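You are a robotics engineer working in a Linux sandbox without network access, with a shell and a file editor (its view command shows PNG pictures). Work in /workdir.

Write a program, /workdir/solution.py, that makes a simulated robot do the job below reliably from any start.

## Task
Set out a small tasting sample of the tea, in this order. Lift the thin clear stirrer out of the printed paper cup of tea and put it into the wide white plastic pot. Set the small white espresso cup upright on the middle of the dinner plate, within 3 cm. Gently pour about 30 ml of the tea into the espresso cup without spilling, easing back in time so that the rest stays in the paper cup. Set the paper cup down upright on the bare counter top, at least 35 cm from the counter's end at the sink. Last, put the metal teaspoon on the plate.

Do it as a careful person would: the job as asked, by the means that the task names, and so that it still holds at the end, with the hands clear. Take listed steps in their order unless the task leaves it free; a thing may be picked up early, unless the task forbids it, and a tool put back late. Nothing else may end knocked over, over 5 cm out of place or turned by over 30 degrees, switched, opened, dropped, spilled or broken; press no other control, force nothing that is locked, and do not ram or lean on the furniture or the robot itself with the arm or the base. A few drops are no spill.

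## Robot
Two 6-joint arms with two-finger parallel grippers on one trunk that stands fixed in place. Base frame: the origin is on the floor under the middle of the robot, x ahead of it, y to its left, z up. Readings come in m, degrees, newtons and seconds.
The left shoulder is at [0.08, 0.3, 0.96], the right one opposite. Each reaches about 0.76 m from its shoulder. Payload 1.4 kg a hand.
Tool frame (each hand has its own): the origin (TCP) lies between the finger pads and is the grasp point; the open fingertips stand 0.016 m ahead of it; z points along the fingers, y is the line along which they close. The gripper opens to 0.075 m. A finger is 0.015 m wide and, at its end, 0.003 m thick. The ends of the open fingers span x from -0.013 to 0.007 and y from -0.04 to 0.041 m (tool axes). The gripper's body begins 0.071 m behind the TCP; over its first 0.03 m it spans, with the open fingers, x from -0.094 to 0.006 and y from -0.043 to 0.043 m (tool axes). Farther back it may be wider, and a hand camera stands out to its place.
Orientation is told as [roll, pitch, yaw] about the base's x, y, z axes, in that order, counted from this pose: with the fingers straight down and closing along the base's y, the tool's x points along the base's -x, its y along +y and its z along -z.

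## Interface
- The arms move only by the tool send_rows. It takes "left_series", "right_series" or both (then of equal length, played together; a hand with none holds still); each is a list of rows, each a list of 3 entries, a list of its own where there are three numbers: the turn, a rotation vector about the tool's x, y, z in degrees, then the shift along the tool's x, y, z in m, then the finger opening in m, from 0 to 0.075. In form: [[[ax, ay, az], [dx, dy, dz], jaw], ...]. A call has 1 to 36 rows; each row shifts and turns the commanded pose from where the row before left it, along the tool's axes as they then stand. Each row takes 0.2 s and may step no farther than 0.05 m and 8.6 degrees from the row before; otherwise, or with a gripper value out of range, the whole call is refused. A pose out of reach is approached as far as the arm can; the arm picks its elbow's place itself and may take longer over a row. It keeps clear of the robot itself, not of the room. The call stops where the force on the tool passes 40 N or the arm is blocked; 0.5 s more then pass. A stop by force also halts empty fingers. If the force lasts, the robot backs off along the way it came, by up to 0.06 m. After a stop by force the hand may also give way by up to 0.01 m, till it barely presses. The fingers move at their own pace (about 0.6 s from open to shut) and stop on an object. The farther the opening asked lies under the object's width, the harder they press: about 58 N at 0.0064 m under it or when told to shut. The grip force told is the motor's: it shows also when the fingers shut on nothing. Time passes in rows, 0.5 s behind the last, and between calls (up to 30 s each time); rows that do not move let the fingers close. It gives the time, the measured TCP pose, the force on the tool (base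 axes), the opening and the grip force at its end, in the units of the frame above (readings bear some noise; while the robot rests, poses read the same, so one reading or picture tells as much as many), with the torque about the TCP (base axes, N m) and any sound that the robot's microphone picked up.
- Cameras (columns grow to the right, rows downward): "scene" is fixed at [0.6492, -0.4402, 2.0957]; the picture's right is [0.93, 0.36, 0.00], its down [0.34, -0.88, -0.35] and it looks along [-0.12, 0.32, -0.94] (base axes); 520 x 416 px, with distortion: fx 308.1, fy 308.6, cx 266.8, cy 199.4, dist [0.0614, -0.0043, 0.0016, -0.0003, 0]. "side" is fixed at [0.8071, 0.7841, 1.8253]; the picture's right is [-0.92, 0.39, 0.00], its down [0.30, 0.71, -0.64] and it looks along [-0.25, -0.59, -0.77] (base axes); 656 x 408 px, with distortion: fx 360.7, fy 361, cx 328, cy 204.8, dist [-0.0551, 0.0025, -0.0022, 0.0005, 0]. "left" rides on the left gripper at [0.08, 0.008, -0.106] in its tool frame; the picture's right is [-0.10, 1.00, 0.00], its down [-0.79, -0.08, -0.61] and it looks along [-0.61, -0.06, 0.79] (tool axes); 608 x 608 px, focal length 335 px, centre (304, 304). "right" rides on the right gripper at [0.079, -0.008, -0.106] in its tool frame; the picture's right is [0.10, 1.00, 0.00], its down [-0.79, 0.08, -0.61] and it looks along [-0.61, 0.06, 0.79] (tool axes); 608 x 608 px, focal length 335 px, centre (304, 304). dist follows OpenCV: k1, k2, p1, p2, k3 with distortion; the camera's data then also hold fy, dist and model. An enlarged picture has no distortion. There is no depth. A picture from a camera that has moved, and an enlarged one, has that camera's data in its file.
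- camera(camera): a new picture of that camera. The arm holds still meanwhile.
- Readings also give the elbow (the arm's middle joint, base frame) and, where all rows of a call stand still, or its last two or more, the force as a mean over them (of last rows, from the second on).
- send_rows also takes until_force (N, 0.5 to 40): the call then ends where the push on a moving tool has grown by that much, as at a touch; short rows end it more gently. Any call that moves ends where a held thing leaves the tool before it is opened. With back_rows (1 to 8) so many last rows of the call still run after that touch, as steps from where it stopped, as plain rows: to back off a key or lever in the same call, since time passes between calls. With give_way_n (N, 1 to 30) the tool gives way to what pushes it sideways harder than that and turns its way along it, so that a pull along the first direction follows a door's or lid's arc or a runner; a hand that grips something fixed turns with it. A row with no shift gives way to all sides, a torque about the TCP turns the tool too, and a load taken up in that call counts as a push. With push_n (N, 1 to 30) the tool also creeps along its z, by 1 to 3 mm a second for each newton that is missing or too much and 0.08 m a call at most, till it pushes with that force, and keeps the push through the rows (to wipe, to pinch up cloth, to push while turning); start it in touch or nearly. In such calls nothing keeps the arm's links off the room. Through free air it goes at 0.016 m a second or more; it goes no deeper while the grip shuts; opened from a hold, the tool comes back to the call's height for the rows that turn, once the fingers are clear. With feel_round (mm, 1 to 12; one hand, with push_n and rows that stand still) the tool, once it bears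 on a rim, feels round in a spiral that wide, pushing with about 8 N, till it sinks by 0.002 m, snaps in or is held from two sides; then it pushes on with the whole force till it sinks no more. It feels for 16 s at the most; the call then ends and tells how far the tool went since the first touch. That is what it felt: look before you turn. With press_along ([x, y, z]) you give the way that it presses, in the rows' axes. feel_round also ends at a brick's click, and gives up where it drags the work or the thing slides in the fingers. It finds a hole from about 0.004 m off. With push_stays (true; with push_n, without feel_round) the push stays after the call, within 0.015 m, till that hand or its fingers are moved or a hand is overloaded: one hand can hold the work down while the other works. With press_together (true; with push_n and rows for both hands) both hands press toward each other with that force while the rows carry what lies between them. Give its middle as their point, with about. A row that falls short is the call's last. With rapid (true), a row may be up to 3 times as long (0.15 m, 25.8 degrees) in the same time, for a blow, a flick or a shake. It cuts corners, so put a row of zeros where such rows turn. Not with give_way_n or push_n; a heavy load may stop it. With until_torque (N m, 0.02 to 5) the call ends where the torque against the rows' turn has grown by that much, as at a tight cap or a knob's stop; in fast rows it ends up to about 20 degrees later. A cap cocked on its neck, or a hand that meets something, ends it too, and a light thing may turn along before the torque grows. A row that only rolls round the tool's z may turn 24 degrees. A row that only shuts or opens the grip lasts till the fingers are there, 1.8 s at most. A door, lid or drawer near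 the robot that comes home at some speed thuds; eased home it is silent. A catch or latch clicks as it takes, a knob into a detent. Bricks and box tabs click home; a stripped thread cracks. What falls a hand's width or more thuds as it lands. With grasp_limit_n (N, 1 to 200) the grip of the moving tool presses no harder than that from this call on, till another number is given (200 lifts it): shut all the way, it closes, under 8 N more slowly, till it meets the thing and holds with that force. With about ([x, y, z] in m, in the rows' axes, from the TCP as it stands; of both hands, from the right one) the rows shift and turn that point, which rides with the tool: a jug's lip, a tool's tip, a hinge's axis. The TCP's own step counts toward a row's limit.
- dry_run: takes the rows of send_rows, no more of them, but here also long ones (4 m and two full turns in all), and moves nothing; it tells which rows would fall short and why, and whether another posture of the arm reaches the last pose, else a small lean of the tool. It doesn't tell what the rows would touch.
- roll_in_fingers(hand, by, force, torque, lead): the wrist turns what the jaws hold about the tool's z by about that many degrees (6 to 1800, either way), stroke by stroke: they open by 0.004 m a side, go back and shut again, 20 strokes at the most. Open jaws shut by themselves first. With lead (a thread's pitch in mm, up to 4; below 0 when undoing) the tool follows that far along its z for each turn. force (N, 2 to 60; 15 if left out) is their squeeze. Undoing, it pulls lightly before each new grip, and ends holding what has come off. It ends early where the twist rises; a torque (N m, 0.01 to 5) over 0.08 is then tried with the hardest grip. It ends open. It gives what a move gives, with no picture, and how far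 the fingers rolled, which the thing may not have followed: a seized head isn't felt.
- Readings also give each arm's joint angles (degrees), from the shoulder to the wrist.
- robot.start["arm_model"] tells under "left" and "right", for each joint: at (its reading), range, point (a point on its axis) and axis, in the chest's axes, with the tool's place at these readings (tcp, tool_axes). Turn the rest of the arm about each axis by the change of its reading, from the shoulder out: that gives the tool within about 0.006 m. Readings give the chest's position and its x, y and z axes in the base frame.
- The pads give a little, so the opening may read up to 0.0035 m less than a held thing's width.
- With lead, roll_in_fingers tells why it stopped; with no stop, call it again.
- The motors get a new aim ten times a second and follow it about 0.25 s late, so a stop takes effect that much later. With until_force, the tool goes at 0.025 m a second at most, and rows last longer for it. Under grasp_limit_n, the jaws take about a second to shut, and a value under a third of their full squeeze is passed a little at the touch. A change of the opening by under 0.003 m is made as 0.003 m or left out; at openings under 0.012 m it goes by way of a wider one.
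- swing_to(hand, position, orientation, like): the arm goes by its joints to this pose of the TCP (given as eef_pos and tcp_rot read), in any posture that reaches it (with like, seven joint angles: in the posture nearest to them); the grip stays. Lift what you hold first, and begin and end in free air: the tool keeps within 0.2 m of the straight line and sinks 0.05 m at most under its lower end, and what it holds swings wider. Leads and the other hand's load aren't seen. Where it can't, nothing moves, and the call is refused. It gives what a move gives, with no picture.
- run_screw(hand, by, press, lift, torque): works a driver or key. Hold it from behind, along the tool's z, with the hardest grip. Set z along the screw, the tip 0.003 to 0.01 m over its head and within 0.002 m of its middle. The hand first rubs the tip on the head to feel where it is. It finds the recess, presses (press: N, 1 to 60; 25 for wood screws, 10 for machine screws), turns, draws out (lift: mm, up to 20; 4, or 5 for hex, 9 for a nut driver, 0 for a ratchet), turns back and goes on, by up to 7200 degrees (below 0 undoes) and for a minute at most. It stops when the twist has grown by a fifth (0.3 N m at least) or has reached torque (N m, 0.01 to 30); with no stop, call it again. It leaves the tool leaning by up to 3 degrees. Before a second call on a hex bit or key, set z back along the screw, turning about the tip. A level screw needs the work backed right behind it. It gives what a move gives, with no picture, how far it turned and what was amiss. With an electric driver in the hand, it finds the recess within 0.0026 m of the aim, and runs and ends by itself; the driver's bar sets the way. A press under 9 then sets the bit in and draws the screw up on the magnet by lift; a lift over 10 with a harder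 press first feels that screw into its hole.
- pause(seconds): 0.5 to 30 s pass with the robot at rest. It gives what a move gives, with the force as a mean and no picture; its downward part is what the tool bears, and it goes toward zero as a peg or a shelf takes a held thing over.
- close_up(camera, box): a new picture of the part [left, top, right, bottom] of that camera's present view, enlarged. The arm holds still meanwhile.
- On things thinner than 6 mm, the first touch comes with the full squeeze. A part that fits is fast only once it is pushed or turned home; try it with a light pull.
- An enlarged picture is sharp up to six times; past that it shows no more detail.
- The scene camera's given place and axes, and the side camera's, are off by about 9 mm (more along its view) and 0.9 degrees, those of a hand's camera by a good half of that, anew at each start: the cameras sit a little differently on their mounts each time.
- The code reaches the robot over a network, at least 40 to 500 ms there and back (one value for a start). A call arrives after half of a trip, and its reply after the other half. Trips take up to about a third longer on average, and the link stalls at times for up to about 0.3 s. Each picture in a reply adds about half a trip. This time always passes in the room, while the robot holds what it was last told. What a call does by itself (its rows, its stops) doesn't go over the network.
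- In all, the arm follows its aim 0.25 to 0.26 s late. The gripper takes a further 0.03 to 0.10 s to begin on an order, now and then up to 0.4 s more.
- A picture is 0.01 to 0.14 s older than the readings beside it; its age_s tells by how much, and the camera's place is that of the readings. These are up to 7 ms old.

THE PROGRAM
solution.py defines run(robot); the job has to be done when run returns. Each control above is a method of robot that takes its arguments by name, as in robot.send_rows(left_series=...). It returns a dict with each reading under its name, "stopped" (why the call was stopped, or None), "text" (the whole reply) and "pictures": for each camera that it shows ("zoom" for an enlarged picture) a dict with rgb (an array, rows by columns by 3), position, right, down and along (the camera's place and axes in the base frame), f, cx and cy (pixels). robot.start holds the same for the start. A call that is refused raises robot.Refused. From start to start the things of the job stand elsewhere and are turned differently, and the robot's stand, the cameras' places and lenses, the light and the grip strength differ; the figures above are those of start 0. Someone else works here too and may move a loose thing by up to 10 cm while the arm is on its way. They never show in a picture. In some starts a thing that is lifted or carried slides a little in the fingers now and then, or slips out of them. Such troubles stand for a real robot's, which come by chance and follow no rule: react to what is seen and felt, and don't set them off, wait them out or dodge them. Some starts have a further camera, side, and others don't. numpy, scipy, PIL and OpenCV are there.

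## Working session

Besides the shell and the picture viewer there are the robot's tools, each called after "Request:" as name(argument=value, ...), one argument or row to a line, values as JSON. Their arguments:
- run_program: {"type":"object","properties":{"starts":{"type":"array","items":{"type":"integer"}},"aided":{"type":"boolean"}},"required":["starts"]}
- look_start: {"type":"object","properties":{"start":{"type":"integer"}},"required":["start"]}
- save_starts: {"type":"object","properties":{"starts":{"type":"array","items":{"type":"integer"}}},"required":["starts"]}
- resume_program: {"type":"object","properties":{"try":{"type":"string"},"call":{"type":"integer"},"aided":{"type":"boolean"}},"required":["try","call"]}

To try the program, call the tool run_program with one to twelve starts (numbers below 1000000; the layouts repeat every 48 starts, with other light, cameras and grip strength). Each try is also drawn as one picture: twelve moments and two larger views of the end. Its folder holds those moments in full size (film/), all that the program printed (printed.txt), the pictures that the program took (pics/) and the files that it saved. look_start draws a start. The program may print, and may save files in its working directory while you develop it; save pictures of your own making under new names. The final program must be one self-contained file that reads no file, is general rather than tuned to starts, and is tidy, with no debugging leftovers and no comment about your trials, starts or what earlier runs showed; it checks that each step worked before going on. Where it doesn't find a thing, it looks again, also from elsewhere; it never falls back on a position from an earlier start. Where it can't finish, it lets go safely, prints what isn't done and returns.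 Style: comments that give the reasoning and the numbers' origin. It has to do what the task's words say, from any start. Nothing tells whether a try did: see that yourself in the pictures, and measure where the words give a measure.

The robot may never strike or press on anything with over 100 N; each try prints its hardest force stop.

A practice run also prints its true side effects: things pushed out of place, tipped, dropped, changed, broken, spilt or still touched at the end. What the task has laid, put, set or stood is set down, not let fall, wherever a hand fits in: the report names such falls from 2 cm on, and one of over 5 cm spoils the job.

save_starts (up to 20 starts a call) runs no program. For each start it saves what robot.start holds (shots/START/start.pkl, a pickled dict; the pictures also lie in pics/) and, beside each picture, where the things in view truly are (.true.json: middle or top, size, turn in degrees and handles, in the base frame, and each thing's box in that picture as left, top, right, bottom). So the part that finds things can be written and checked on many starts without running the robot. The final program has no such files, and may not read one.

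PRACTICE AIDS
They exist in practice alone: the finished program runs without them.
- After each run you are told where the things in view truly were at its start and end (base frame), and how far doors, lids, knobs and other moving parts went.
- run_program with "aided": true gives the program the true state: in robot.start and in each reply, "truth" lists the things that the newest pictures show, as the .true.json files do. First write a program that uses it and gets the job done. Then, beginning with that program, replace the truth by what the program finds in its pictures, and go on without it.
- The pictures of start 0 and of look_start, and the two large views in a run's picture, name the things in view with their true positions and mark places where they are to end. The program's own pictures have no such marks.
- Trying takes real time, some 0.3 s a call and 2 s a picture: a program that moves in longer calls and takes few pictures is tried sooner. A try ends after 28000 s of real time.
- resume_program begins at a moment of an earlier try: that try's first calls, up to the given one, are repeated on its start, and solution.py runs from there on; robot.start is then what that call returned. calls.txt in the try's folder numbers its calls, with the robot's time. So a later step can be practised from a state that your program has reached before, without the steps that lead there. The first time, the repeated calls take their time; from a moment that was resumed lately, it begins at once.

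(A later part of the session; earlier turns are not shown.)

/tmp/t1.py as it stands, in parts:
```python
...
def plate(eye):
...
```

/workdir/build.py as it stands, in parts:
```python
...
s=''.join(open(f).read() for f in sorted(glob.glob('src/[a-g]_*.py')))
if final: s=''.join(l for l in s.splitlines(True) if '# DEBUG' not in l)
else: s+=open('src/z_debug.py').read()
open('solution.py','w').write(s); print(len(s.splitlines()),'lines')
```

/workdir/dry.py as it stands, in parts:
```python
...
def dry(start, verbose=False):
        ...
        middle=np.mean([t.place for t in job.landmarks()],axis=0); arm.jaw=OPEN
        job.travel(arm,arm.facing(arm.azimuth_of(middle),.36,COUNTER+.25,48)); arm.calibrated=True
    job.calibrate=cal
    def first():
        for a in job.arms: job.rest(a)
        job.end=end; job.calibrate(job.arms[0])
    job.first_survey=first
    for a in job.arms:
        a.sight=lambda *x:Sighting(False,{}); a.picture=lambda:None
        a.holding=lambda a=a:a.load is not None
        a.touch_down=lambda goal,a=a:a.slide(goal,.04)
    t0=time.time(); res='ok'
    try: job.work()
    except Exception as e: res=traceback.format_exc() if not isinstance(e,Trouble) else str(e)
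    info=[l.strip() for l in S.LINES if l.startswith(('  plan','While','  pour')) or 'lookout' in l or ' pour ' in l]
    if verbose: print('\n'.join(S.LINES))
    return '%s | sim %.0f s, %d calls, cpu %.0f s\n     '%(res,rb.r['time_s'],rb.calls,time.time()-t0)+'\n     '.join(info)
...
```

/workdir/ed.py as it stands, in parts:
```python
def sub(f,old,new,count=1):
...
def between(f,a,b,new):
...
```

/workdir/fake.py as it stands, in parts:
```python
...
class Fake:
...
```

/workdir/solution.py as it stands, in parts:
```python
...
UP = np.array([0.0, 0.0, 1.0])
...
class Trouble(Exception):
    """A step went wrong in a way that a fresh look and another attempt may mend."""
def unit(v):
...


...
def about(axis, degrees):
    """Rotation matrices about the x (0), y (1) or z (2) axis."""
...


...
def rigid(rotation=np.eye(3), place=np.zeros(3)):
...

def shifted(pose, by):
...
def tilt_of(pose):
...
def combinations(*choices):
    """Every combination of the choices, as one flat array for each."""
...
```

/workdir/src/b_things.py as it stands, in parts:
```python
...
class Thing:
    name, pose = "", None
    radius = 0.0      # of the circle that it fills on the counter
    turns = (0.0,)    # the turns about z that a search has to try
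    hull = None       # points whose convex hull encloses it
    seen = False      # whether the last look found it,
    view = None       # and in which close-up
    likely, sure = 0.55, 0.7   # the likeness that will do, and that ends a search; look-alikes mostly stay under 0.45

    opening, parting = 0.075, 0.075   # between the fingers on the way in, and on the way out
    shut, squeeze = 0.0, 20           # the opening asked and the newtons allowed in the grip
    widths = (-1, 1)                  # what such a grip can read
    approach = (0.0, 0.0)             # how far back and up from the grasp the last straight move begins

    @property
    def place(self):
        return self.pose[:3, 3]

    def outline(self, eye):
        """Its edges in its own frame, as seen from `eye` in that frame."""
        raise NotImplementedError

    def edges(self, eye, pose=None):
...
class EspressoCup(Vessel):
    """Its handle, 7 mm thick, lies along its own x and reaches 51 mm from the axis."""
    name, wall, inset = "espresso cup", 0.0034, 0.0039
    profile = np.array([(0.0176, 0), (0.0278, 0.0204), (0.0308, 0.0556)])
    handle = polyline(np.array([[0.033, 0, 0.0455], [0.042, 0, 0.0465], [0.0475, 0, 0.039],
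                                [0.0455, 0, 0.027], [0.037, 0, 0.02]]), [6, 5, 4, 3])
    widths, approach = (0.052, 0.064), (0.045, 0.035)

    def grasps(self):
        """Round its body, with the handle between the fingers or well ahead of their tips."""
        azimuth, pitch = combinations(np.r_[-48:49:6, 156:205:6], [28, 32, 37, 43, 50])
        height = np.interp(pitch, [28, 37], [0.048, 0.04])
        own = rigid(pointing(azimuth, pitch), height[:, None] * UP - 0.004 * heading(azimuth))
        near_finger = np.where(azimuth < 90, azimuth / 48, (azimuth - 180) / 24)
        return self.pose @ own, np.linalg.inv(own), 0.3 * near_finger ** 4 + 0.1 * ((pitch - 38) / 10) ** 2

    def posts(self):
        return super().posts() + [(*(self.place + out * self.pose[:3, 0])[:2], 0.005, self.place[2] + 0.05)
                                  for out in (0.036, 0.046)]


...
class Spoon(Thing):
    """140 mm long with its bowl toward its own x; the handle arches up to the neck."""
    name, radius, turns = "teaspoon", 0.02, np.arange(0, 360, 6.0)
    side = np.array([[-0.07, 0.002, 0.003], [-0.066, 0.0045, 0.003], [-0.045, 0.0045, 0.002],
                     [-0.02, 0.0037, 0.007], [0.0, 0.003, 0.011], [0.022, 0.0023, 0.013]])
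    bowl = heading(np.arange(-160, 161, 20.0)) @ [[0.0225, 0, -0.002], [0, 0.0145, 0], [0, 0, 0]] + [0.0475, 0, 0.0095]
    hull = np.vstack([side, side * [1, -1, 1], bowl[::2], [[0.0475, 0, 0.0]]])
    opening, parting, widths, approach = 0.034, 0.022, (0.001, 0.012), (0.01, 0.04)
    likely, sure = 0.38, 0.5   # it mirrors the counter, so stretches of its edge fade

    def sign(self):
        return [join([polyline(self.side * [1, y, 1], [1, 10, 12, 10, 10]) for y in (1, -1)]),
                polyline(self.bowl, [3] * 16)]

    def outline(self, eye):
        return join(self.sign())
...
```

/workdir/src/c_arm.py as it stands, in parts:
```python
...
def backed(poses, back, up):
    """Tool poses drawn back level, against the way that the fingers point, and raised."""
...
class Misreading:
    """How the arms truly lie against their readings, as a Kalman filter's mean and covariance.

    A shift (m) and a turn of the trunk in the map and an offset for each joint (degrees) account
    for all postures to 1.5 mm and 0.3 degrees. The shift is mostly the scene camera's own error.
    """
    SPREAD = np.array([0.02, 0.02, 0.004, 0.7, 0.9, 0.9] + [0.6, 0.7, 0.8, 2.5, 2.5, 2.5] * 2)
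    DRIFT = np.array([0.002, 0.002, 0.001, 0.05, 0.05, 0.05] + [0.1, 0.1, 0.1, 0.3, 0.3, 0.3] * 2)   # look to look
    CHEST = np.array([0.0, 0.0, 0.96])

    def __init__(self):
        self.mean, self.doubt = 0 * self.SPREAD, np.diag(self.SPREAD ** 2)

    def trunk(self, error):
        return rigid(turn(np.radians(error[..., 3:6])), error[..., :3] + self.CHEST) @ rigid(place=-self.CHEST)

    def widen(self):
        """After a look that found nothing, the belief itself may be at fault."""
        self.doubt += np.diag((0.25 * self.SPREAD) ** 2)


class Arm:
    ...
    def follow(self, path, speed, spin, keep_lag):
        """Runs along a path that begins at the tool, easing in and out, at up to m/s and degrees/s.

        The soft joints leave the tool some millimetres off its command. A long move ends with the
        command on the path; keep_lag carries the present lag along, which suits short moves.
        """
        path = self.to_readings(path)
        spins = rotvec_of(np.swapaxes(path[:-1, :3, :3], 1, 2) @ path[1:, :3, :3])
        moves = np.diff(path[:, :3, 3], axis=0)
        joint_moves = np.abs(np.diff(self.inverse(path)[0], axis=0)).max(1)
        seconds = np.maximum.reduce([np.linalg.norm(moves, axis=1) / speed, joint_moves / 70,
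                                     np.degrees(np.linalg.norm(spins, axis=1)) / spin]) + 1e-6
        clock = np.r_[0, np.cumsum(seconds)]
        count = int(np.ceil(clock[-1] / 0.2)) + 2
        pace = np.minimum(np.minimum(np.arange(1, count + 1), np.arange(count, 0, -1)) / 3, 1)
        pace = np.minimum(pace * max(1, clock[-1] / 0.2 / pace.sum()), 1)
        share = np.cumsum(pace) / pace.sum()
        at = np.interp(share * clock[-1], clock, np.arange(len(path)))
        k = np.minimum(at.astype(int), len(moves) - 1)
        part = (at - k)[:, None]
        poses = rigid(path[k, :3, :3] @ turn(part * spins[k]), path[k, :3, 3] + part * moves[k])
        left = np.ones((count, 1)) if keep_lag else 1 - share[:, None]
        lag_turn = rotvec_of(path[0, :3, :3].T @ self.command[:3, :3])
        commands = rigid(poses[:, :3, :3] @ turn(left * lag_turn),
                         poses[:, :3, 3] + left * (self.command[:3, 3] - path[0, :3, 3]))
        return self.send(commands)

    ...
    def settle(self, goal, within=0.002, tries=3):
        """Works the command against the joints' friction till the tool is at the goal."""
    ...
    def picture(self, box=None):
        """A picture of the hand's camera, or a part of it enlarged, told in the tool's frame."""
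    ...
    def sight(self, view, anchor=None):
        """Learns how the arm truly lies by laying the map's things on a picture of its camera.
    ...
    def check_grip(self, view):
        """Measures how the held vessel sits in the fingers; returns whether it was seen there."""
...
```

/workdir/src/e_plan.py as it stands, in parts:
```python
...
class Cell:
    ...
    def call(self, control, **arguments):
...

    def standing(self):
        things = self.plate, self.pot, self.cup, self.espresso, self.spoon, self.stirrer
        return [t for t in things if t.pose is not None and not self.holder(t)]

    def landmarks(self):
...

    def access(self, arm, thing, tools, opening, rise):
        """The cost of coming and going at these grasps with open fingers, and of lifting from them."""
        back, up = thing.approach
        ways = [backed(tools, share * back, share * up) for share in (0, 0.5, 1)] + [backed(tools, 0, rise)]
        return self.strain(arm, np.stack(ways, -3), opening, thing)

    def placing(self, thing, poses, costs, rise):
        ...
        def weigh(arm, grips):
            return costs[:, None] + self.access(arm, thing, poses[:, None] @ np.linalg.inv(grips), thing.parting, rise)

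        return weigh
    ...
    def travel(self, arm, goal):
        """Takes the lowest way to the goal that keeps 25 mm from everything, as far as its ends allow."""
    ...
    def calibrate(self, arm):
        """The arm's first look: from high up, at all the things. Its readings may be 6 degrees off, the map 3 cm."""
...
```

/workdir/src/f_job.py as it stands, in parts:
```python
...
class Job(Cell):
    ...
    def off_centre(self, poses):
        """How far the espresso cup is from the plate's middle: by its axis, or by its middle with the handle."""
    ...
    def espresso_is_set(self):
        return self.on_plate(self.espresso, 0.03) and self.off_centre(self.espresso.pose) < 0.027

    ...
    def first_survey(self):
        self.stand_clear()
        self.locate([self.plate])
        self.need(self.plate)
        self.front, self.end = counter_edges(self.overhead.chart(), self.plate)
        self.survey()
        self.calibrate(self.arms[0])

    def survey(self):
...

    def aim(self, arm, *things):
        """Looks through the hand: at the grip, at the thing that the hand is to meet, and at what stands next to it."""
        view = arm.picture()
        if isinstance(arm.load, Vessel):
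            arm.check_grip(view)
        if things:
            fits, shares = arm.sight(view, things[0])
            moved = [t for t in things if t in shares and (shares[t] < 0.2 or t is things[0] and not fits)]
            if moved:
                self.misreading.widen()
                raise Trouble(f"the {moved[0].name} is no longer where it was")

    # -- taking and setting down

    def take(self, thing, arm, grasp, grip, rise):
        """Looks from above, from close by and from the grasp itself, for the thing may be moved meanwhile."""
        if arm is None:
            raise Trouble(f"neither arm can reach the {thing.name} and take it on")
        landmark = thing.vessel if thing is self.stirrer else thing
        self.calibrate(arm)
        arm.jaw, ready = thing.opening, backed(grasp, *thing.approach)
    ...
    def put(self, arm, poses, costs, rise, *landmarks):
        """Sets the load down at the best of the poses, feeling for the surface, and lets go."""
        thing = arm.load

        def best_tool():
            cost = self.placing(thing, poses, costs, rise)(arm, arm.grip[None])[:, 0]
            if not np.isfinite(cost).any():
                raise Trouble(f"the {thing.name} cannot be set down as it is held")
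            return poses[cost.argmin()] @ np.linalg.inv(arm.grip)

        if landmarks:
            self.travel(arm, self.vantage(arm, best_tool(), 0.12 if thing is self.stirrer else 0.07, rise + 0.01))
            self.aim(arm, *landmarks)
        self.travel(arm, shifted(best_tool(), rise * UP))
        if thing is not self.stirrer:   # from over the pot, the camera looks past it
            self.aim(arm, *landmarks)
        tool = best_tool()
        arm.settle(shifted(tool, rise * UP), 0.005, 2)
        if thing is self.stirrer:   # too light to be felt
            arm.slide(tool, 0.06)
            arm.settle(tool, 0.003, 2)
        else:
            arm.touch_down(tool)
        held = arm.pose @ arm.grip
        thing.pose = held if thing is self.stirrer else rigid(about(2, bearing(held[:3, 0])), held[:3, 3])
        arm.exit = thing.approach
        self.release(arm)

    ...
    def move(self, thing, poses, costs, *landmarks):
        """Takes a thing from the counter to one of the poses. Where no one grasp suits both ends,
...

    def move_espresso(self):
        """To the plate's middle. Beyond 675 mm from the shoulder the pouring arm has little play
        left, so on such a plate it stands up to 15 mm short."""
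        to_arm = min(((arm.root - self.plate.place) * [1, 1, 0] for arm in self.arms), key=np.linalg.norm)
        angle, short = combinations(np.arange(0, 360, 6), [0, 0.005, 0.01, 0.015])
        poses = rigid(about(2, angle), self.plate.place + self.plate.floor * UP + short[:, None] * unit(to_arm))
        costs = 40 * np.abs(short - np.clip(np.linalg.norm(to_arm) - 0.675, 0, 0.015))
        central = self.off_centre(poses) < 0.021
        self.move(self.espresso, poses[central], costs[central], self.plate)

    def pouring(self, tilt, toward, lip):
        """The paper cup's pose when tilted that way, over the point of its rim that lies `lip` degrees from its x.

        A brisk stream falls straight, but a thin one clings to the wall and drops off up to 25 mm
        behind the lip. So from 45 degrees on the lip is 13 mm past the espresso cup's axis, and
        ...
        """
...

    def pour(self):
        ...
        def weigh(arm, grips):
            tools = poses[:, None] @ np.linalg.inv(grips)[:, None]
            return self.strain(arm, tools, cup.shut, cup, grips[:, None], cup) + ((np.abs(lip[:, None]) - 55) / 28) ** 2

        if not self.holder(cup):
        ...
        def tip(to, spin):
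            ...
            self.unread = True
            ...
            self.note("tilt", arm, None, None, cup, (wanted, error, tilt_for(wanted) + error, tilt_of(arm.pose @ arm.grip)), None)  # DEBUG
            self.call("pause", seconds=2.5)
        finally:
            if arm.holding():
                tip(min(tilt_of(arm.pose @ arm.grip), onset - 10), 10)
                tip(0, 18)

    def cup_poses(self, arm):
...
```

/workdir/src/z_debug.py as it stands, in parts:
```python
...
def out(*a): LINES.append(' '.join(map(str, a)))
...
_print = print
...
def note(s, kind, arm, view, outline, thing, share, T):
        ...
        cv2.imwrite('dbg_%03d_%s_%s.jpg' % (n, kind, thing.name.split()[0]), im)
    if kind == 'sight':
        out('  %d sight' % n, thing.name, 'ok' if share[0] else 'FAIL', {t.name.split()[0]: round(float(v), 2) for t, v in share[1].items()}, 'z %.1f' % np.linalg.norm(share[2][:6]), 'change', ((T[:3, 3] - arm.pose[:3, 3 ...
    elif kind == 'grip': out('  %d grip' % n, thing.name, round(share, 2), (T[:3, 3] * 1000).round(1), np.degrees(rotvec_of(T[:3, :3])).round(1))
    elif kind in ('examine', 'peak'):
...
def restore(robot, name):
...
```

```bash
cd /workdir && cat > t.py <<'EOF'
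from ed import *
sub('b_things.py','likely, sure = 0.55, 0.7   # the likeness that will do, and that ends a search; look-alikes mostly stay under 0.45','likely, sure = 0.52, 0.6   # the likeness that will do, and that ends a search; look-alikes reach 0.45')
sub('b_things.py','''from the grasp the last straight move begins
''','''from the grasp the last straight move begins
    glide = 0.0                       # how far back it hovers before it is set down, which saves reach
''')
sub('b_things.py','''    widths, approach = (0.052, 0.064), (0.045, 0.035)''','''    widths, approach, glide = (0.052, 0.064), (0.045, 0.035), 0.015''')
sub('b_things.py','''    opening, parting, widths, approach = 0.034, 0.022, (0.001, 0.012), (0.01, 0.04)''','''    opening, parting, widths, approach, glide = 0.034, 0.022, (0.001, 0.012), (0.01, 0.04), 0.01''')
sub('e_plan.py','''    def access(self, arm, thing, tools, opening, rise):''','''    def access(self, arm, thing, tools, opening, rise, glide=0.0):''')
sub('e_plan.py','[backed(tools, 0, rise)]','[backed(tools, glide, rise)]')
sub('e_plan.py','''            return costs[:, None] + self.access(arm, thing, poses[:, None] @ np.linalg.inv(grips), thing.parting, rise)
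''','''            tools = poses[:, None] @ np.linalg.inv(grips)
            return costs[:, None] + self.access(arm, thing, tools, thing.parting, rise, thing.glide)
''')
sub('f_job.py','self.travel(arm, shifted(best_tool(), rise * UP))','self.travel(arm, backed(best_tool(), thing.glide, rise))')
sub('f_job.py','arm.settle(shifted(tool, rise * UP), 0.005, 2)','arm.settle(backed(tool, thing.glide, rise), 0.005, 2)')
between('f_job.py','    def move_espresso(self):','    def pouring(self','''    def move_espresso(self):
        """To the plate's middle. Beyond 675 mm from the shoulder the pouring arm has little play
        left, so on such a plate it stands 15 mm short, at need 20."""
        to_arm = (self.nearest_arm(self.plate).root - self.plate.place) * [1, 1, 0]
        angle, short = combinations(np.arange(0, 360, 6), [0, 0.005, 0.01, 0.015, 0.02])
        poses = rigid(about(2, angle), self.plate.place + self.plate.floor * UP + short[:, None] * unit(to_arm))
        off = self.off_centre(poses)
        costs = 40 * np.abs(short - np.clip(np.linalg.norm(to_arm) - 0.675, 0, 0.015)) + 100 * np.maximum(off - 0.02, 0)
        self.move(self.espresso, poses[off < 0.0255], costs[off < 0.0255], self.plate)

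''')
sub('f_job.py','self.off_centre(self.espresso.pose) < 0.027','self.off_centre(self.espresso.pose) < 0.028')
sub('f_job.py','''        self.calibrate(self.arms[0])
''','''        for thing in self.landmarks():   # plans at full stretch need to know the arm
            self.calibrate(self.nearest_arm(thing))
''')
sub('e_plan.py','''    def standing(self):''','''    def nearest_arm(self, thing):
        return min(self.arms, key=lambda arm: np.linalg.norm(arm.root - thing.place))

    def standing(self):''')
sub('c_arm.py','joint_moves / 70','joint_moves / 45')
sub('c_arm.py','''    DRIFT = np.array([0.002, 0.002, 0.001, 0.05, 0.05, 0.05] + [0.1, 0.1, 0.1, 0.3, 0.3, 0.3] * 2)   # look to look''','''    # From look to look; no weight takes up the turntable's play.
    DRIFT = np.array([0.002, 0.002, 0.001, 0.05, 0.05, 0.05] + [0.3, 0.1, 0.15, 0.3, 0.3, 0.3] * 2)''')
between('f_job.py','    def aim(self','    # -- taking and setting down','''    def aim(self, arm, *things):
        """Looks through the hand: at the grip, at the thing that the hand is to meet, and at what stands next to it."""
        for last_look in (False, True):
            view = arm.picture()
            if isinstance(arm.load, Vessel):
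                arm.check_grip(view)
            fits, shares = arm.sight(view, things[0]) if things else (True, {})
            moved = [t for t in things if t in shares and (shares[t] < 0.2 or t is things[0] and not fits)]
            if not moved:
                return
            if last_look:
                raise Trouble(f"the {moved[0].name} is no longer where it was")
            self.misreading.widen()
            self.call("pause", seconds=0.6)   # a stretched arm may still have been swaying

''')
sub('f_job.py','''            self.call("pause", seconds=2.5)
''','''            for _ in range(3): self.note("film", arm, arm.picture(), None, cup, 0, None); self.call("pause", seconds=0.5)  # DEBUG
            self.note("film", arm, arm.picture(), None, cup, 0, None)  # DEBUG
''')
sub('f_job.py','''                tip(0, 18)
''','''                self.note("film", arm, arm.picture(), None, cup, 0, None)  # DEBUG
                tip(25, 18); self.note("film", arm, arm.picture(), None, cup, 0, None)  # DEBUG
                tip(0, 18)
                self.note("film", arm, arm.picture(), None, cup, 0, None)  # DEBUG
''')
sub('z_debug.py','''    if kind == 'sight':''','''    if kind == 'film':
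        v = view.moved(arm.pose); out('  %d film' % n, *np.r_[v.eye, v.axes.ravel(), s.espresso.place, tilt_of(arm.pose @ arm.grip)].round(4))
    elif kind == 'sight':''')
sub('z_debug.py',"""    elif kind == 'grip':""","""    elif kind == 'grip':""")
EOF
python t.py; python build.py; sed -i 's/job.calibrate(job.arms\[0\])/[job.calibrate(job.nearest_arm(t)) for t in job.landmarks()]/; s/a.picture=lambda:None/a.picture=lambda:job.overhead.lens/' dry.py; python dry.py 4 28 41 32 19 | grep -v "lookout"; python - <<'EOF'
import fake,numpy as np,glob
import solution as S
from solution import *
j=S.restore(fake.Fake(4),'runs/020_start4/state_052.pkl'); j.take=lambda *a:1/0
try: j.move_espresso()
except ZeroDivisionError: S._print(S.LINES)
EOF
```

```text
1898 lines
4 ok | sim 251 s, 85 calls, cpu 5 s
     plan stirrer right 1.22 az -8.0 pitch 20.0
     plan espresso cup left 1.16 az -60.0 pitch 28.0
     plan paper cup left 2.57 az -38.0 pitch 25.0
     38 pour [ 70.    57.62  65.75  75.    80.     1.67   8.81 717.6    9.99]
     50 pour [ 70.    62.14  65.75  75.    80.     1.62   9.59 717.6    9.99]
     plan teaspoon right inf az 59.0 pitch 60.0
     plan teaspoon left 1.39 az -15.0 pitch 40.0
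28 ok | sim 248 s, 85 calls, cpu 5 s
     plan stirrer right 1.01 az -8.0 pitch 20.0
     plan espresso cup left 0.87 az -51.0 pitch 28.0
     plan paper cup left 2.08 az -30.0 pitch 25.0
     38 pour [ 70.    57.62  65.75 270.   -80.     1.56  10.68 720.02  15.  ]
     50 pour [ 70.    62.14  65.75 270.   -80.     1.52  11.38 720.02  15.  ]
     plan teaspoon right inf az 71.0 pitch 60.0
     plan teaspoon left 1.71 az -75.0 pitch 40.0
41 ok | sim 206 s, 72 calls, cpu 3 s
     plan stirrer right 0.53 az -38.0 pitch 35.0
     plan espresso cup right 0.98 az 15.0 pitch 28.0
     plan paper cup right 1.8 az -22.0 pitch 25.0
     36 pour [ 70.    57.62  65.75  90.    75.     1.26  10.84 712.03   9.97]
     48 pour [ 70.    62.14  65.75  90.    75.     1.25  10.95 712.03   9.97]
     plan teaspoon right 2.06 az -73.0 pitch 40.0
32 ok | sim 227 s, 74 calls, cpu 3 s
     plan stirrer right 0.73 az -16.0 pitch 35.0
     plan espresso cup left 0.88 az -61.0 pitch 32.0
     plan paper cup left 1.52 az -38.0 pitch 25.0
     38 pour [ 70.    57.62  65.75 262.5  -70.     1.    11.36 707.58  15.  ]
     50 pour [ 70.    62.14  65.75 262.5  -70.     0.96  12.31 707.58  15.  ]
     plan teaspoon left 2.18 az -15.0 pitch 40.0
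19 ok | sim 251 s, 85 calls, cpu 5 s
     plan stirrer right 1.21 az -8.0 pitch 20.0
     plan espresso cup left 0.58 az 14.0 pitch 32.0
     plan paper cup left 1.07 az -30.0 pitch 30.0
     38 pour [ 70.    57.62  65.75 270.   -70.     1.01  11.24 681.63   4.98]
     50 pour [ 70.    62.14  65.75 270.   -70.     0.97  12.11 681.63   4.98]
     plan teaspoon right inf az 49.0 pitch 45.0
     plan teaspoon left 0.97 az 0.0 pitch 40.0
['  plan espresso cup left 1.72 az -54.0 pitch 28.0']
```

```bash
cd /workdir && wc -l src/*.py && cat src/f_job.py
```

```text
   292 src/a_vision.py
   249 src/b_things.py
   379 src/c_arm.py
   186 src/d_survey.py
   297 src/e_plan.py
   422 src/f_job.py
    42 src/p2.py
    96 src/p3.py
    48 src/p4.py
    32 src/p5.py
    36 src/p6.py
    60 src/probe_base.py
     1 src/truthtab.py
    73 src/z_debug.py
  2213 total


# ---------------------------------------------------------------------------- the job
SAMPLE = 30.0     # millilitres
RISE = 0.04       # things travel this high: over the plate's 24 mm border, and no higher

Stage = namedtuple("Stage", "way command grip")   # of the pour, at its deepest tilt


class Job(Cell):
    """The steps. Each has a test on the map; the first step whose test fails is the next to be
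    done, and the map is renewed after every attempt. So a slip or a moved thing just leads to
    another attempt from the state that is then seen."""

    def __init__(self, robot):
        super().__init__(robot)
        self.tea = None          # millilitres in all,
        self.sample = 0.0        # and of them in the espresso cup
        self.unread = False      # whether tea may have flowed since that was read
        self.last_stage = None   # of the pour, while the paper cup stays in the same hand
        self.steps = [
            ("put the stirrer into the pot", lambda: self.stirrer.vessel is self.pot, self.move_stirrer),
            ("set the espresso cup on the plate", self.espresso_is_set, self.move_espresso),
            ("pour the sample", lambda: self.sample > SAMPLE - 4, self.pour),
            ("set the paper cup down", self.cup_is_away, self.move_cup),
            ("put the teaspoon on the plate", lambda: self.on_plate(self.spoon, 0.09), self.move_spoon)]

    def on_plate(self, thing, within):
        return (thing.seen and self.plate.seen and not self.holder(thing)
                and np.linalg.norm((thing.place - self.plate.place)[:2]) < within)

    def off_centre(self, poses):
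        """How far the espresso cup is from the plate's middle: by its axis, or by its middle with the handle."""
        middles = carry(poses, np.array([[0, 0, 0], [0.01, 0, 0]]))
        return np.linalg.norm((middles - self.plate.place)[..., :2], axis=-1).max(-1)

    def espresso_is_set(self):
        return self.on_plate(self.espresso, 0.03) and self.off_centre(self.espresso.pose) < 0.028

    def cup_is_away(self):
        return (self.cup.seen and not self.holder(self.cup) and not self.on_plate(self.cup, 0.14)
                and self.cup.place[1] - self.cup.radius > self.end + 0.35)

    def undone(self):
        return [(name, action) for name, done, action in self.steps if not done()]

    def work(self):
        self.first_survey()
        attempts = {}
        while self.undone():
            name, action = self.undone()[0]
            attempts[name] = attempts.get(name, 0) + 1
            if attempts[name] > 5:
                raise Trouble(f"five attempts to {name} have failed")
            self.stage = name  # DEBUG
            try:
                action()
            except Trouble as trouble:
                print(f"While trying to {name}: {trouble}.")
                self.recover()
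            self.survey()

    # -- keeping the map

    def stand_clear(self):
        for arm in self.arms:
            if arm.load is None:
                self.rest(arm)

    def first_survey(self):
        self.stand_clear()
        self.locate([self.plate])
        self.need(self.plate)
        self.front, self.end = counter_edges(self.overhead.chart(), self.plate)
        self.survey()
        for thing in self.landmarks():   # plans at full stretch need to know the arm
            self.calibrate(self.nearest_arm(thing))

    def survey(self):
        """Clears the scene camera's view and looks at everything; with a load in hand, only at where it is to go."""
        loaded = next((arm for arm in self.arms if arm.load is not None), None)
        self.stand_clear()
        if loaded is not None:
            goals = {self.stirrer: [self.pot], self.espresso: [self.plate]}.get(loaded.load, [self.plate, self.espresso])
            self.step_aside(loaded, goals[0], 0.03)
            self.locate(goals, thorough=False)
            if not all(goal.seen for goal in goals):
                self.park_load()
                return self.survey()
        else:
            self.locate([self.plate, self.pot, self.cup, self.espresso, self.spoon])
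            chart = self.overhead.chart()
            room = bare_room(chart, self.front, self.end)
            self.bare = np.dstack([chart.ground[..., :2], room])[::8, ::8].reshape(-1, 3)
            self.find_stirrer()
        if self.unread and self.espresso.seen:
            self.sample, self.unread = self.contents(self.espresso), False
        self.note("map", None, None, None, None, None, None)  # DEBUG

    def contents(self, vessel):
        """Millilitres of tea in a standing vessel. A view from aslant tells the level best; the
        scene camera's from above also shows a little tea on the floor."""
        for seen in filter(None, (self.look_into(vessel), vessel)):
            level = tea_level(seen.view, seen)
            self.note("level", None, seen.view, level and placed(circle(seen.inside(level), level, 60), rigid(place=seen.place)), seen, (level or 0, level and vessel.holds(level) or 0, seen is vessel), None)  # DEBUG
            if level and seen is not vessel: self.note("overhead level", None, None, None, None, vessel.holds(tea_level(vessel.view, vessel) or 0.003), None)  # DEBUG
            if level:
                return vessel.holds(level)
        return 0.0

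    def find_stirrer(self):
        self.stirrer.pose, self.stirrer.vessel, best = None, None, 6.0
        for vessel in [v for v in (self.cup, self.pot) if v.seen]:
            pose, match = leaning_stirrer(vessel.view, vessel)
            self.note("stirrer", None, vessel.view, (carry(pose, self.stirrer.hull), None), vessel, match, pose)  # DEBUG
            if match > best:
                self.stirrer.pose, self.stirrer.vessel, best = pose, vessel, match
        self.stirrer.seen = self.stirrer.pose is not None

    @staticmethod
    def need(*things):
        for thing in things:
            if not thing.seen:
                raise Trouble(f"the {thing.name} is nowhere to be seen")

    def aim(self, arm, *things):
        """Looks through the hand: at the grip, at the thing that the hand is to meet, and at what stands next to it."""
        for last_look in (False, True):
            view = arm.picture()
            if isinstance(arm.load, Vessel):
                arm.check_grip(view)
            fits, shares = arm.sight(view, things[0]) if things else (True, {})
            moved = [t for t in things if t in shares and (shares[t] < 0.2 or t is things[0] and not fits)]
            if not moved:
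                return
            if last_look:
                raise Trouble(f"the {moved[0].name} is no longer where it was")
            self.misreading.widen()
            self.call("pause", seconds=0.6)   # a stretched arm may still have been swaying

    # -- taking and setting down

    def take(self, thing, arm, grasp, grip, rise):
        """Looks from above, from close by and from the grasp itself, for the thing may be moved meanwhile."""
        if arm is None:
            raise Trouble(f"neither arm can reach the {thing.name} and take it on")
        landmark = thing.vessel if thing is self.stirrer else thing
        self.calibrate(arm)
        arm.jaw, ready = thing.opening, backed(grasp, *thing.approach)
        self.travel(arm, self.vantage(arm, ready, 0.04, 0.03 if thing is self.stirrer else 0.06))
        self.aim(arm, landmark)
        arm.slide(ready)
        arm.exit = thing.approach
        if thing is self.spoon:   # from so close its reflections may drown its edges; the first look then has to do
            arm.sight(arm.picture(), thing)
            arm.settle(ready, 0.004, 2)
            arm.touch_down(grasp)
        else:
            self.aim(arm, landmark)
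            arm.settle(ready, 0.005, 1)
            arm.slide(grasp, 0.06)
            self.aim(arm, landmark)
            arm.settle(grasp, 0.0025, 2)
        arm.set_jaw(thing.shut, grasp_limit_n=thing.squeeze)
        # The thing stays as it stood, but for being centred between the pads.
        arm.load, arm.grip = thing, np.linalg.inv(arm.pose) @ grasp @ grip
        arm.grip[1, 3] = grip[1, 3]
        if not arm.holding():
            raise Trouble(f"the fingers have missed the {thing.name}")
        arm.slide(shifted(arm.pose, rise * UP), 0.06)
        arm.exit = None
        if isinstance(thing, Vessel):
            self.aim(arm)

    def put(self, arm, poses, costs, rise, *landmarks):
        """Sets the load down at the best of the poses, feeling for the surface, and lets go."""
        thing = arm.load

        def best_tool():
            cost = self.placing(thing, poses, costs, rise)(arm, arm.grip[None])[:, 0]
            if not np.isfinite(cost).any():
                raise Trouble(f"the {thing.name} cannot be set down as it is held")
            return poses[cost.argmin()] @ np.linalg.inv(arm.grip)

        if landmarks:
            self.travel(arm, self.vantage(arm, best_tool(), 0.12 if thing is self.stirrer else 0.07, rise + 0.01))
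            self.aim(arm, *landmarks)
        self.travel(arm, backed(best_tool(), thing.glide, rise))
        if thing is not self.stirrer:   # from over the pot, the camera looks past it
            self.aim(arm, *landmarks)
        tool = best_tool()
        arm.settle(backed(tool, thing.glide, rise), 0.005, 2)
        if thing is self.stirrer:   # too light to be felt
            arm.slide(tool, 0.06)
            arm.settle(tool, 0.003, 2)
        else:
            arm.touch_down(tool)
        held = arm.pose @ arm.grip
        thing.pose = held if thing is self.stirrer else rigid(about(2, bearing(held[:3, 0])), held[:3, 3])
        arm.exit = thing.approach
        self.release(arm)

    def release(self, arm):
        if arm.load is not None:
            opening, arm.load, arm.grip = arm.load.parting, None, None
            arm.set_jaw(opening)
        if arm.exit:
            way, arm.exit = arm.exit, None
            arm.slide(backed(arm.pose, *way), 0.06)

    def recover(self):
        """After trouble, a hand that still feels its load rights and lifts it; an empty one opens and backs out."""
        for arm in self.arms:
            if arm.load is None or not arm.holding():
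                self.release(arm)
            else:
                arm.exit, held = None, arm.pose @ arm.grip
                if isinstance(arm.load, Vessel):
                    held = rigid(Rotation.align_vectors(UP, held[:3, 2])[0].as_matrix() @ held[:3, :3], held[:3, 3])
                arm.slide(shifted(held, 0.03 * UP) @ np.linalg.inv(arm.grip), 0.05)

    def park_load(self, keep=None):
        """Sets down on bare counter whatever a hand holds, other than `keep`."""
        for arm in [arm for arm in self.arms if arm.load not in (None, keep)]:
            if arm.load is self.stirrer:
                self.put(arm, *self.stirrer_poses(), self.pot.height + 0.012)
            elif arm.load is self.cup:
                self.put(arm, *self.cup_poses(arm), RISE)
            else:
                spots, crowded = self.bare_spots(0.06)
                k, angle = combinations(np.arange(0, len(spots), 3), np.arange(0, 360, 20))
                self.put(arm, rigid(about(2, angle), spots[k.astype(int)]), crowded[k.astype(int)], RISE)

    def move(self, thing, poses, costs, *landmarks):
        """Takes a thing from the counter to one of the poses. Where no one grasp suits both ends,
        it is set down halfway, to be taken anew in the next attempt."""
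        self.need(thing, *landmarks)
        self.park_load(keep=thing)
        weigh, arm = self.placing(thing, poses, costs, RISE), self.holder(thing)
        if arm is None:
            cost, *plan = self.best_grasp(thing, weigh, RISE)
            if cost > 2.5:
                halfway = self.stopovers(thing, weigh, RISE)
                if len(halfway[0]):
                    detour, *first_leg = self.best_grasp(thing, self.placing(thing, *halfway, RISE), RISE)
                    if detour < cost + 0.5:
                        plan, (poses, costs), landmarks = first_leg, halfway, ()
            self.note("plan", plan[0], None, None, thing, cost, plan[1])  # DEBUG
            self.take(thing, *plan, RISE)
        elif not np.isfinite(weigh(arm, arm.grip[None])).any():
            self.park_load()
            return
        self.put(self.holder(thing), poses, costs, RISE, *landmarks)

    # -- the five steps

    def stirrer_poses(self):
        """Its foot 4 mm over the pot's floor and off to one side, slanting, so that it has little way to the rim."""
        lean, slant, spin = combinations(np.arange(0, 360, 15), [25, 35, 45], np.arange(-120, 121, 15))
        foot = self.pot.place + (self.pot.floor + 0.004) * UP - 0.018 * heading(lean)
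        return rigid(about(2, lean) @ about(1, slant) @ about(2, spin), foot), (45 - slant) / 80

    def move_stirrer(self):
        self.need(self.pot, self.stirrer)
        self.park_load(keep=self.stirrer)
        poses, over_pot = self.stirrer_poses(), self.pot.height + 0.012
        if not self.holder(self.stirrer):
            over_cup = self.cup.height + 0.012
            cost, *plan = self.best_grasp(self.stirrer, self.placing(self.stirrer, *poses, over_pot), over_cup)
            self.note("plan", plan[0], None, None, self.stirrer, cost, plan[1])  # DEBUG
            self.take(self.stirrer, *plan, over_cup)
        self.put(self.holder(self.stirrer), *poses, over_pot, self.pot)

    def move_espresso(self):
        """To the plate's middle. Beyond 675 mm from the shoulder the pouring arm has little play
        left, so on such a plate it stands 15 mm short, at need 20."""
        to_arm = (self.nearest_arm(self.plate).root - self.plate.place) * [1, 1, 0]
        angle, short = combinations(np.arange(0, 360, 6), [0, 0.005, 0.01, 0.015, 0.02])
        poses = rigid(about(2, angle), self.plate.place + self.plate.floor * UP + short[:, None] * unit(to_arm))
        off = self.off_centre(poses)
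        costs = 40 * np.abs(short - np.clip(np.linalg.norm(to_arm) - 0.675, 0, 0.015)) + 100 * np.maximum(off - 0.02, 0)
        self.move(self.espresso, poses[off < 0.0255], costs[off < 0.0255], self.plate)

    def pouring(self, tilt, toward, lip):
        """The paper cup's pose when tilted that way, over the point of its rim that lies `lip` degrees from its x.

        A brisk stream falls straight, but a thin one clings to the wall and drops off up to 25 mm
        behind the lip. So from 45 degrees on the lip is 13 mm past the espresso cup's axis, and
        just so high that the wall clears the near rim by 20 mm, of which the arm's sag takes up
        to 8. Upright, the cup waits beside it at travelling height.
        """
        cup, tilt = self.cup, np.asarray(tilt, float)
        taper = np.degrees(np.arctan2(*(cup.profile[1] - cup.profile[0])))
        drop = (self.espresso.radius + 0.013) / np.tan(np.radians(np.maximum(tilt, 45) + taper))
        low, waiting = self.espresso.height + 0.02 + drop, np.clip(1 - tilt / 45, 0, 1)
        height, past = low + waiting * (RISE + cup.height - self.plate.floor - low), 0.013 - 0.067 * waiting
        axes = about(2, toward) @ about(1, tilt) @ about(2, -lip)
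        spout = self.espresso.place + height[..., None] * UP + past[..., None] * heading(toward)
        return rigid(axes, spout - (axes @ (cup.radius * heading(lip) + cup.height * UP)[..., None])[..., 0])

    def pour(self):
        """One stage of the pour: tilts to an angle, waits till the flow has died down and eases back.

        A degree is worth 4 ml, and the tilt is known to 3 degrees only. So the first stage aims
        short, the survey reads what it gave, and the next goes on from the same angle of the hand.
        """
        cup = self.cup
        self.need(self.plate, self.espresso, cup)
        self.park_load(keep=cup)
        if not self.holder(cup):
            # Unseen, take it for well filled: then the stages can only fall short.
            self.tea, self.last_stage = (self.contents(cup) or cup.holds(0.7 * cup.height)) + self.sample, None

        def tilt_for(sample):
            return cup.tilt_that_leaves(max(self.tea - sample, 5))

        onset, final = tilt_for(self.sample), tilt_for(SAMPLE)
        # The stream misses the lower finger by 20 mm at 65 degrees from straight ahead; nearer
        # the front needs steeper fingers, which reach less far.
        toward, lip = combinations(np.arange(0, 360, 7.5), np.outer([1, -1], [55, 60, 65, 70, 75, 80]).ravel())
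        poses = self.pouring(np.array([0, onset / 2, onset - 7, final + 2]), toward[:, None], lip[:, None])

        def weigh(arm, grips):
            tools = poses[:, None] @ np.linalg.inv(grips)[:, None]
            return self.strain(arm, tools, cup.shut, cup, grips[:, None], cup) + ((np.abs(lip[:, None]) - 55) / 28) ** 2

        if not self.holder(cup):
            cost, *plan = self.best_grasp(cup, weigh, RISE)
            self.note("plan", plan[0], None, None, cup, cost, plan[1])  # DEBUG
            self.take(cup, *plan, RISE)
        arm = self.holder(cup)
        cost = weigh(arm, arm.grip[None])[:, 0]
        if not np.isfinite(cost).any():
            self.park_load()
            raise Trouble("the paper cup cannot be tilted as it is held")
        if self.last_stage and not np.isfinite(cost[self.last_stage.way]):
            self.last_stage = None
        way = self.last_stage.way if self.last_stage else cost.argmin()

        def tools(*tilts):
            return self.pouring(tilts, toward[way], lip[way]) @ np.linalg.inv(arm.grip)

        def tip(to, spin):
            tilts = np.linspace(tilt_of(arm.pose @ arm.grip), to, 6)[1:]
            arm.go(np.concatenate([arm.pose[None], tools(*tilts)]), 0.08, spin)

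        self.note("pour", arm, None, None, cup, (self.tea, onset, final, toward[way], lip[way], cost.min(), arm.solve(tools(0, onset / 2, onset - 7, final + 2))[1].min(), 1000 * np.linalg.norm((self.plate.place - arm.root)[:2]), 1000 * np.linalg.norm((self.espresso.place - self.plate.place)[:2])), None)  # DEBUG
        self.travel(arm, tools(0)[0])
        self.aim(arm, self.plate, self.espresso)
        try:
            tip(onset - 7, 14)
            self.aim(arm, self.plate, self.espresso)
            error, wanted = 0.0, SAMPLE - 0.45 * (SAMPLE - self.sample)
            if self.last_stage and turn_between(self.last_stage.grip, arm.grip) < 3:   # else the cup has slid
                error = tilt_of(arm.from_readings(self.last_stage.command) @ arm.grip) - onset
                wanted = SAMPLE if self.sample > 3 else wanted   # with no flow yet, the error may be larger still
            self.unread = True
            tip(tilt_for(wanted) + error, 5)
            self.last_stage = Stage(way, arm.command, arm.grip)
            self.note("tilt", arm, None, None, cup, (wanted, error, tilt_for(wanted) + error, tilt_of(arm.pose @ arm.grip)), None)  # DEBUG
            for _ in range(3): self.note("film", arm, arm.picture(), None, cup, 0, None); self.call("pause", seconds=0.5)  # DEBUG
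            self.note("film", arm, arm.picture(), None, cup, 0, None)  # DEBUG
        finally:
            if arm.holding():
                tip(min(tilt_of(arm.pose @ arm.grip), onset - 10), 10)
                self.note("film", arm, arm.picture(), None, cup, 0, None)  # DEBUG
                tip(25, 18); self.note("film", arm, arm.picture(), None, cup, 0, None)  # DEBUG
                tip(0, 18)
                self.note("film", arm, arm.picture(), None, cup, 0, None)  # DEBUG

    def cup_poses(self, arm):
        """On bare counter with its whole rim 40 cm from the end, out of the way of the spoon's trip."""
        spots, crowded = self.bare_spots(0.045)
        far = spots[:, 1] - self.cup.radius > self.end + 0.39
        spots, costs = spots[far], crowded[far] + np.linalg.norm(spots[far] - arm.pose[:3, 3], axis=1)
        lane = self.plate.place - np.arange(0.1, 0.35, 0.05)[:, None] * heading(arm.azimuth_of(self.plate.place))
        lane = np.vstack([lane] + [self.spoon.place] * self.spoon.seen)
        costs += 8 * np.maximum(0.16 - np.linalg.norm(spots[:, None] - lane, axis=-1).min(1), 0)
        k, aside = combinations(np.arange(len(spots)), [-25, 0, 25])
        k = k.astype(int)
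        return rigid(about(2, arm.azimuth_of(spots[k]) + aside), spots[k]), costs[k]

    def move_cup(self):
        self.need(self.cup)
        self.park_load(keep=self.cup)
        if not self.holder(self.cup):
            def weigh(arm, grips):
                return self.placing(self.cup, *self.cup_poses(arm), RISE)(arm, grips)

            self.take(self.cup, *self.best_grasp(self.cup, weigh, RISE)[1:], RISE)
        self.park_load()

    def move_spoon(self):
        """Beside the espresso cup, wholly inside the plate's edge, with its ends on the slope of the border."""
        angle, beside, along = combinations(np.arange(0, 360, 7.5), [-0.07, -0.062, -0.055, 0.055, 0.062, 0.07],
                                            [-0.028, -0.014, 0, 0.014, 0.028])
        poses = rigid(about(2, angle), self.plate.place + beside[:, None] * heading(angle + 90) + along[:, None] * heading(angle))
        hulls = carry(poses, self.spoon.hull)
        poses = shifted(poses, (self.plate.surface(hulls) - hulls[..., 2]).max(1)[:, None] * UP)
        out = np.linalg.norm((hulls - self.plate.place)[..., :2], axis=-1).max(1)
        posts = np.array(self.espresso.posts())
        gap = (np.linalg.norm(hulls[:, :, None, :2] - posts[:, :2], axis=-1) - posts[:, 2]).min((1, 2))
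        fits = (gap > 0.008) & (out < self.plate.radius - 0.005)
        costs = np.exp(-gap / 0.008) + 15 * (out - 0.09)
        self.move(self.spoon, poses[fits], costs[fits], self.plate, self.espresso)


def run(robot):
    job = Job(robot)
    try:
        job.work()
    except (Trouble, robot.Refused) as trouble:
        print(f"Giving up: {trouble}.")
        for wind_up in (job.recover, job.park_load, job.stand_clear):
            try:
                wind_up()
            except (Trouble, robot.Refused) as trouble:
                print(f"While letting go: {trouble}.")
    for name, _ in job.undone():
        print(f"Not done: {name}.")
    if not job.undone():
        print(f"All done; the sample reads {job.sample:.0f} ml.")
```

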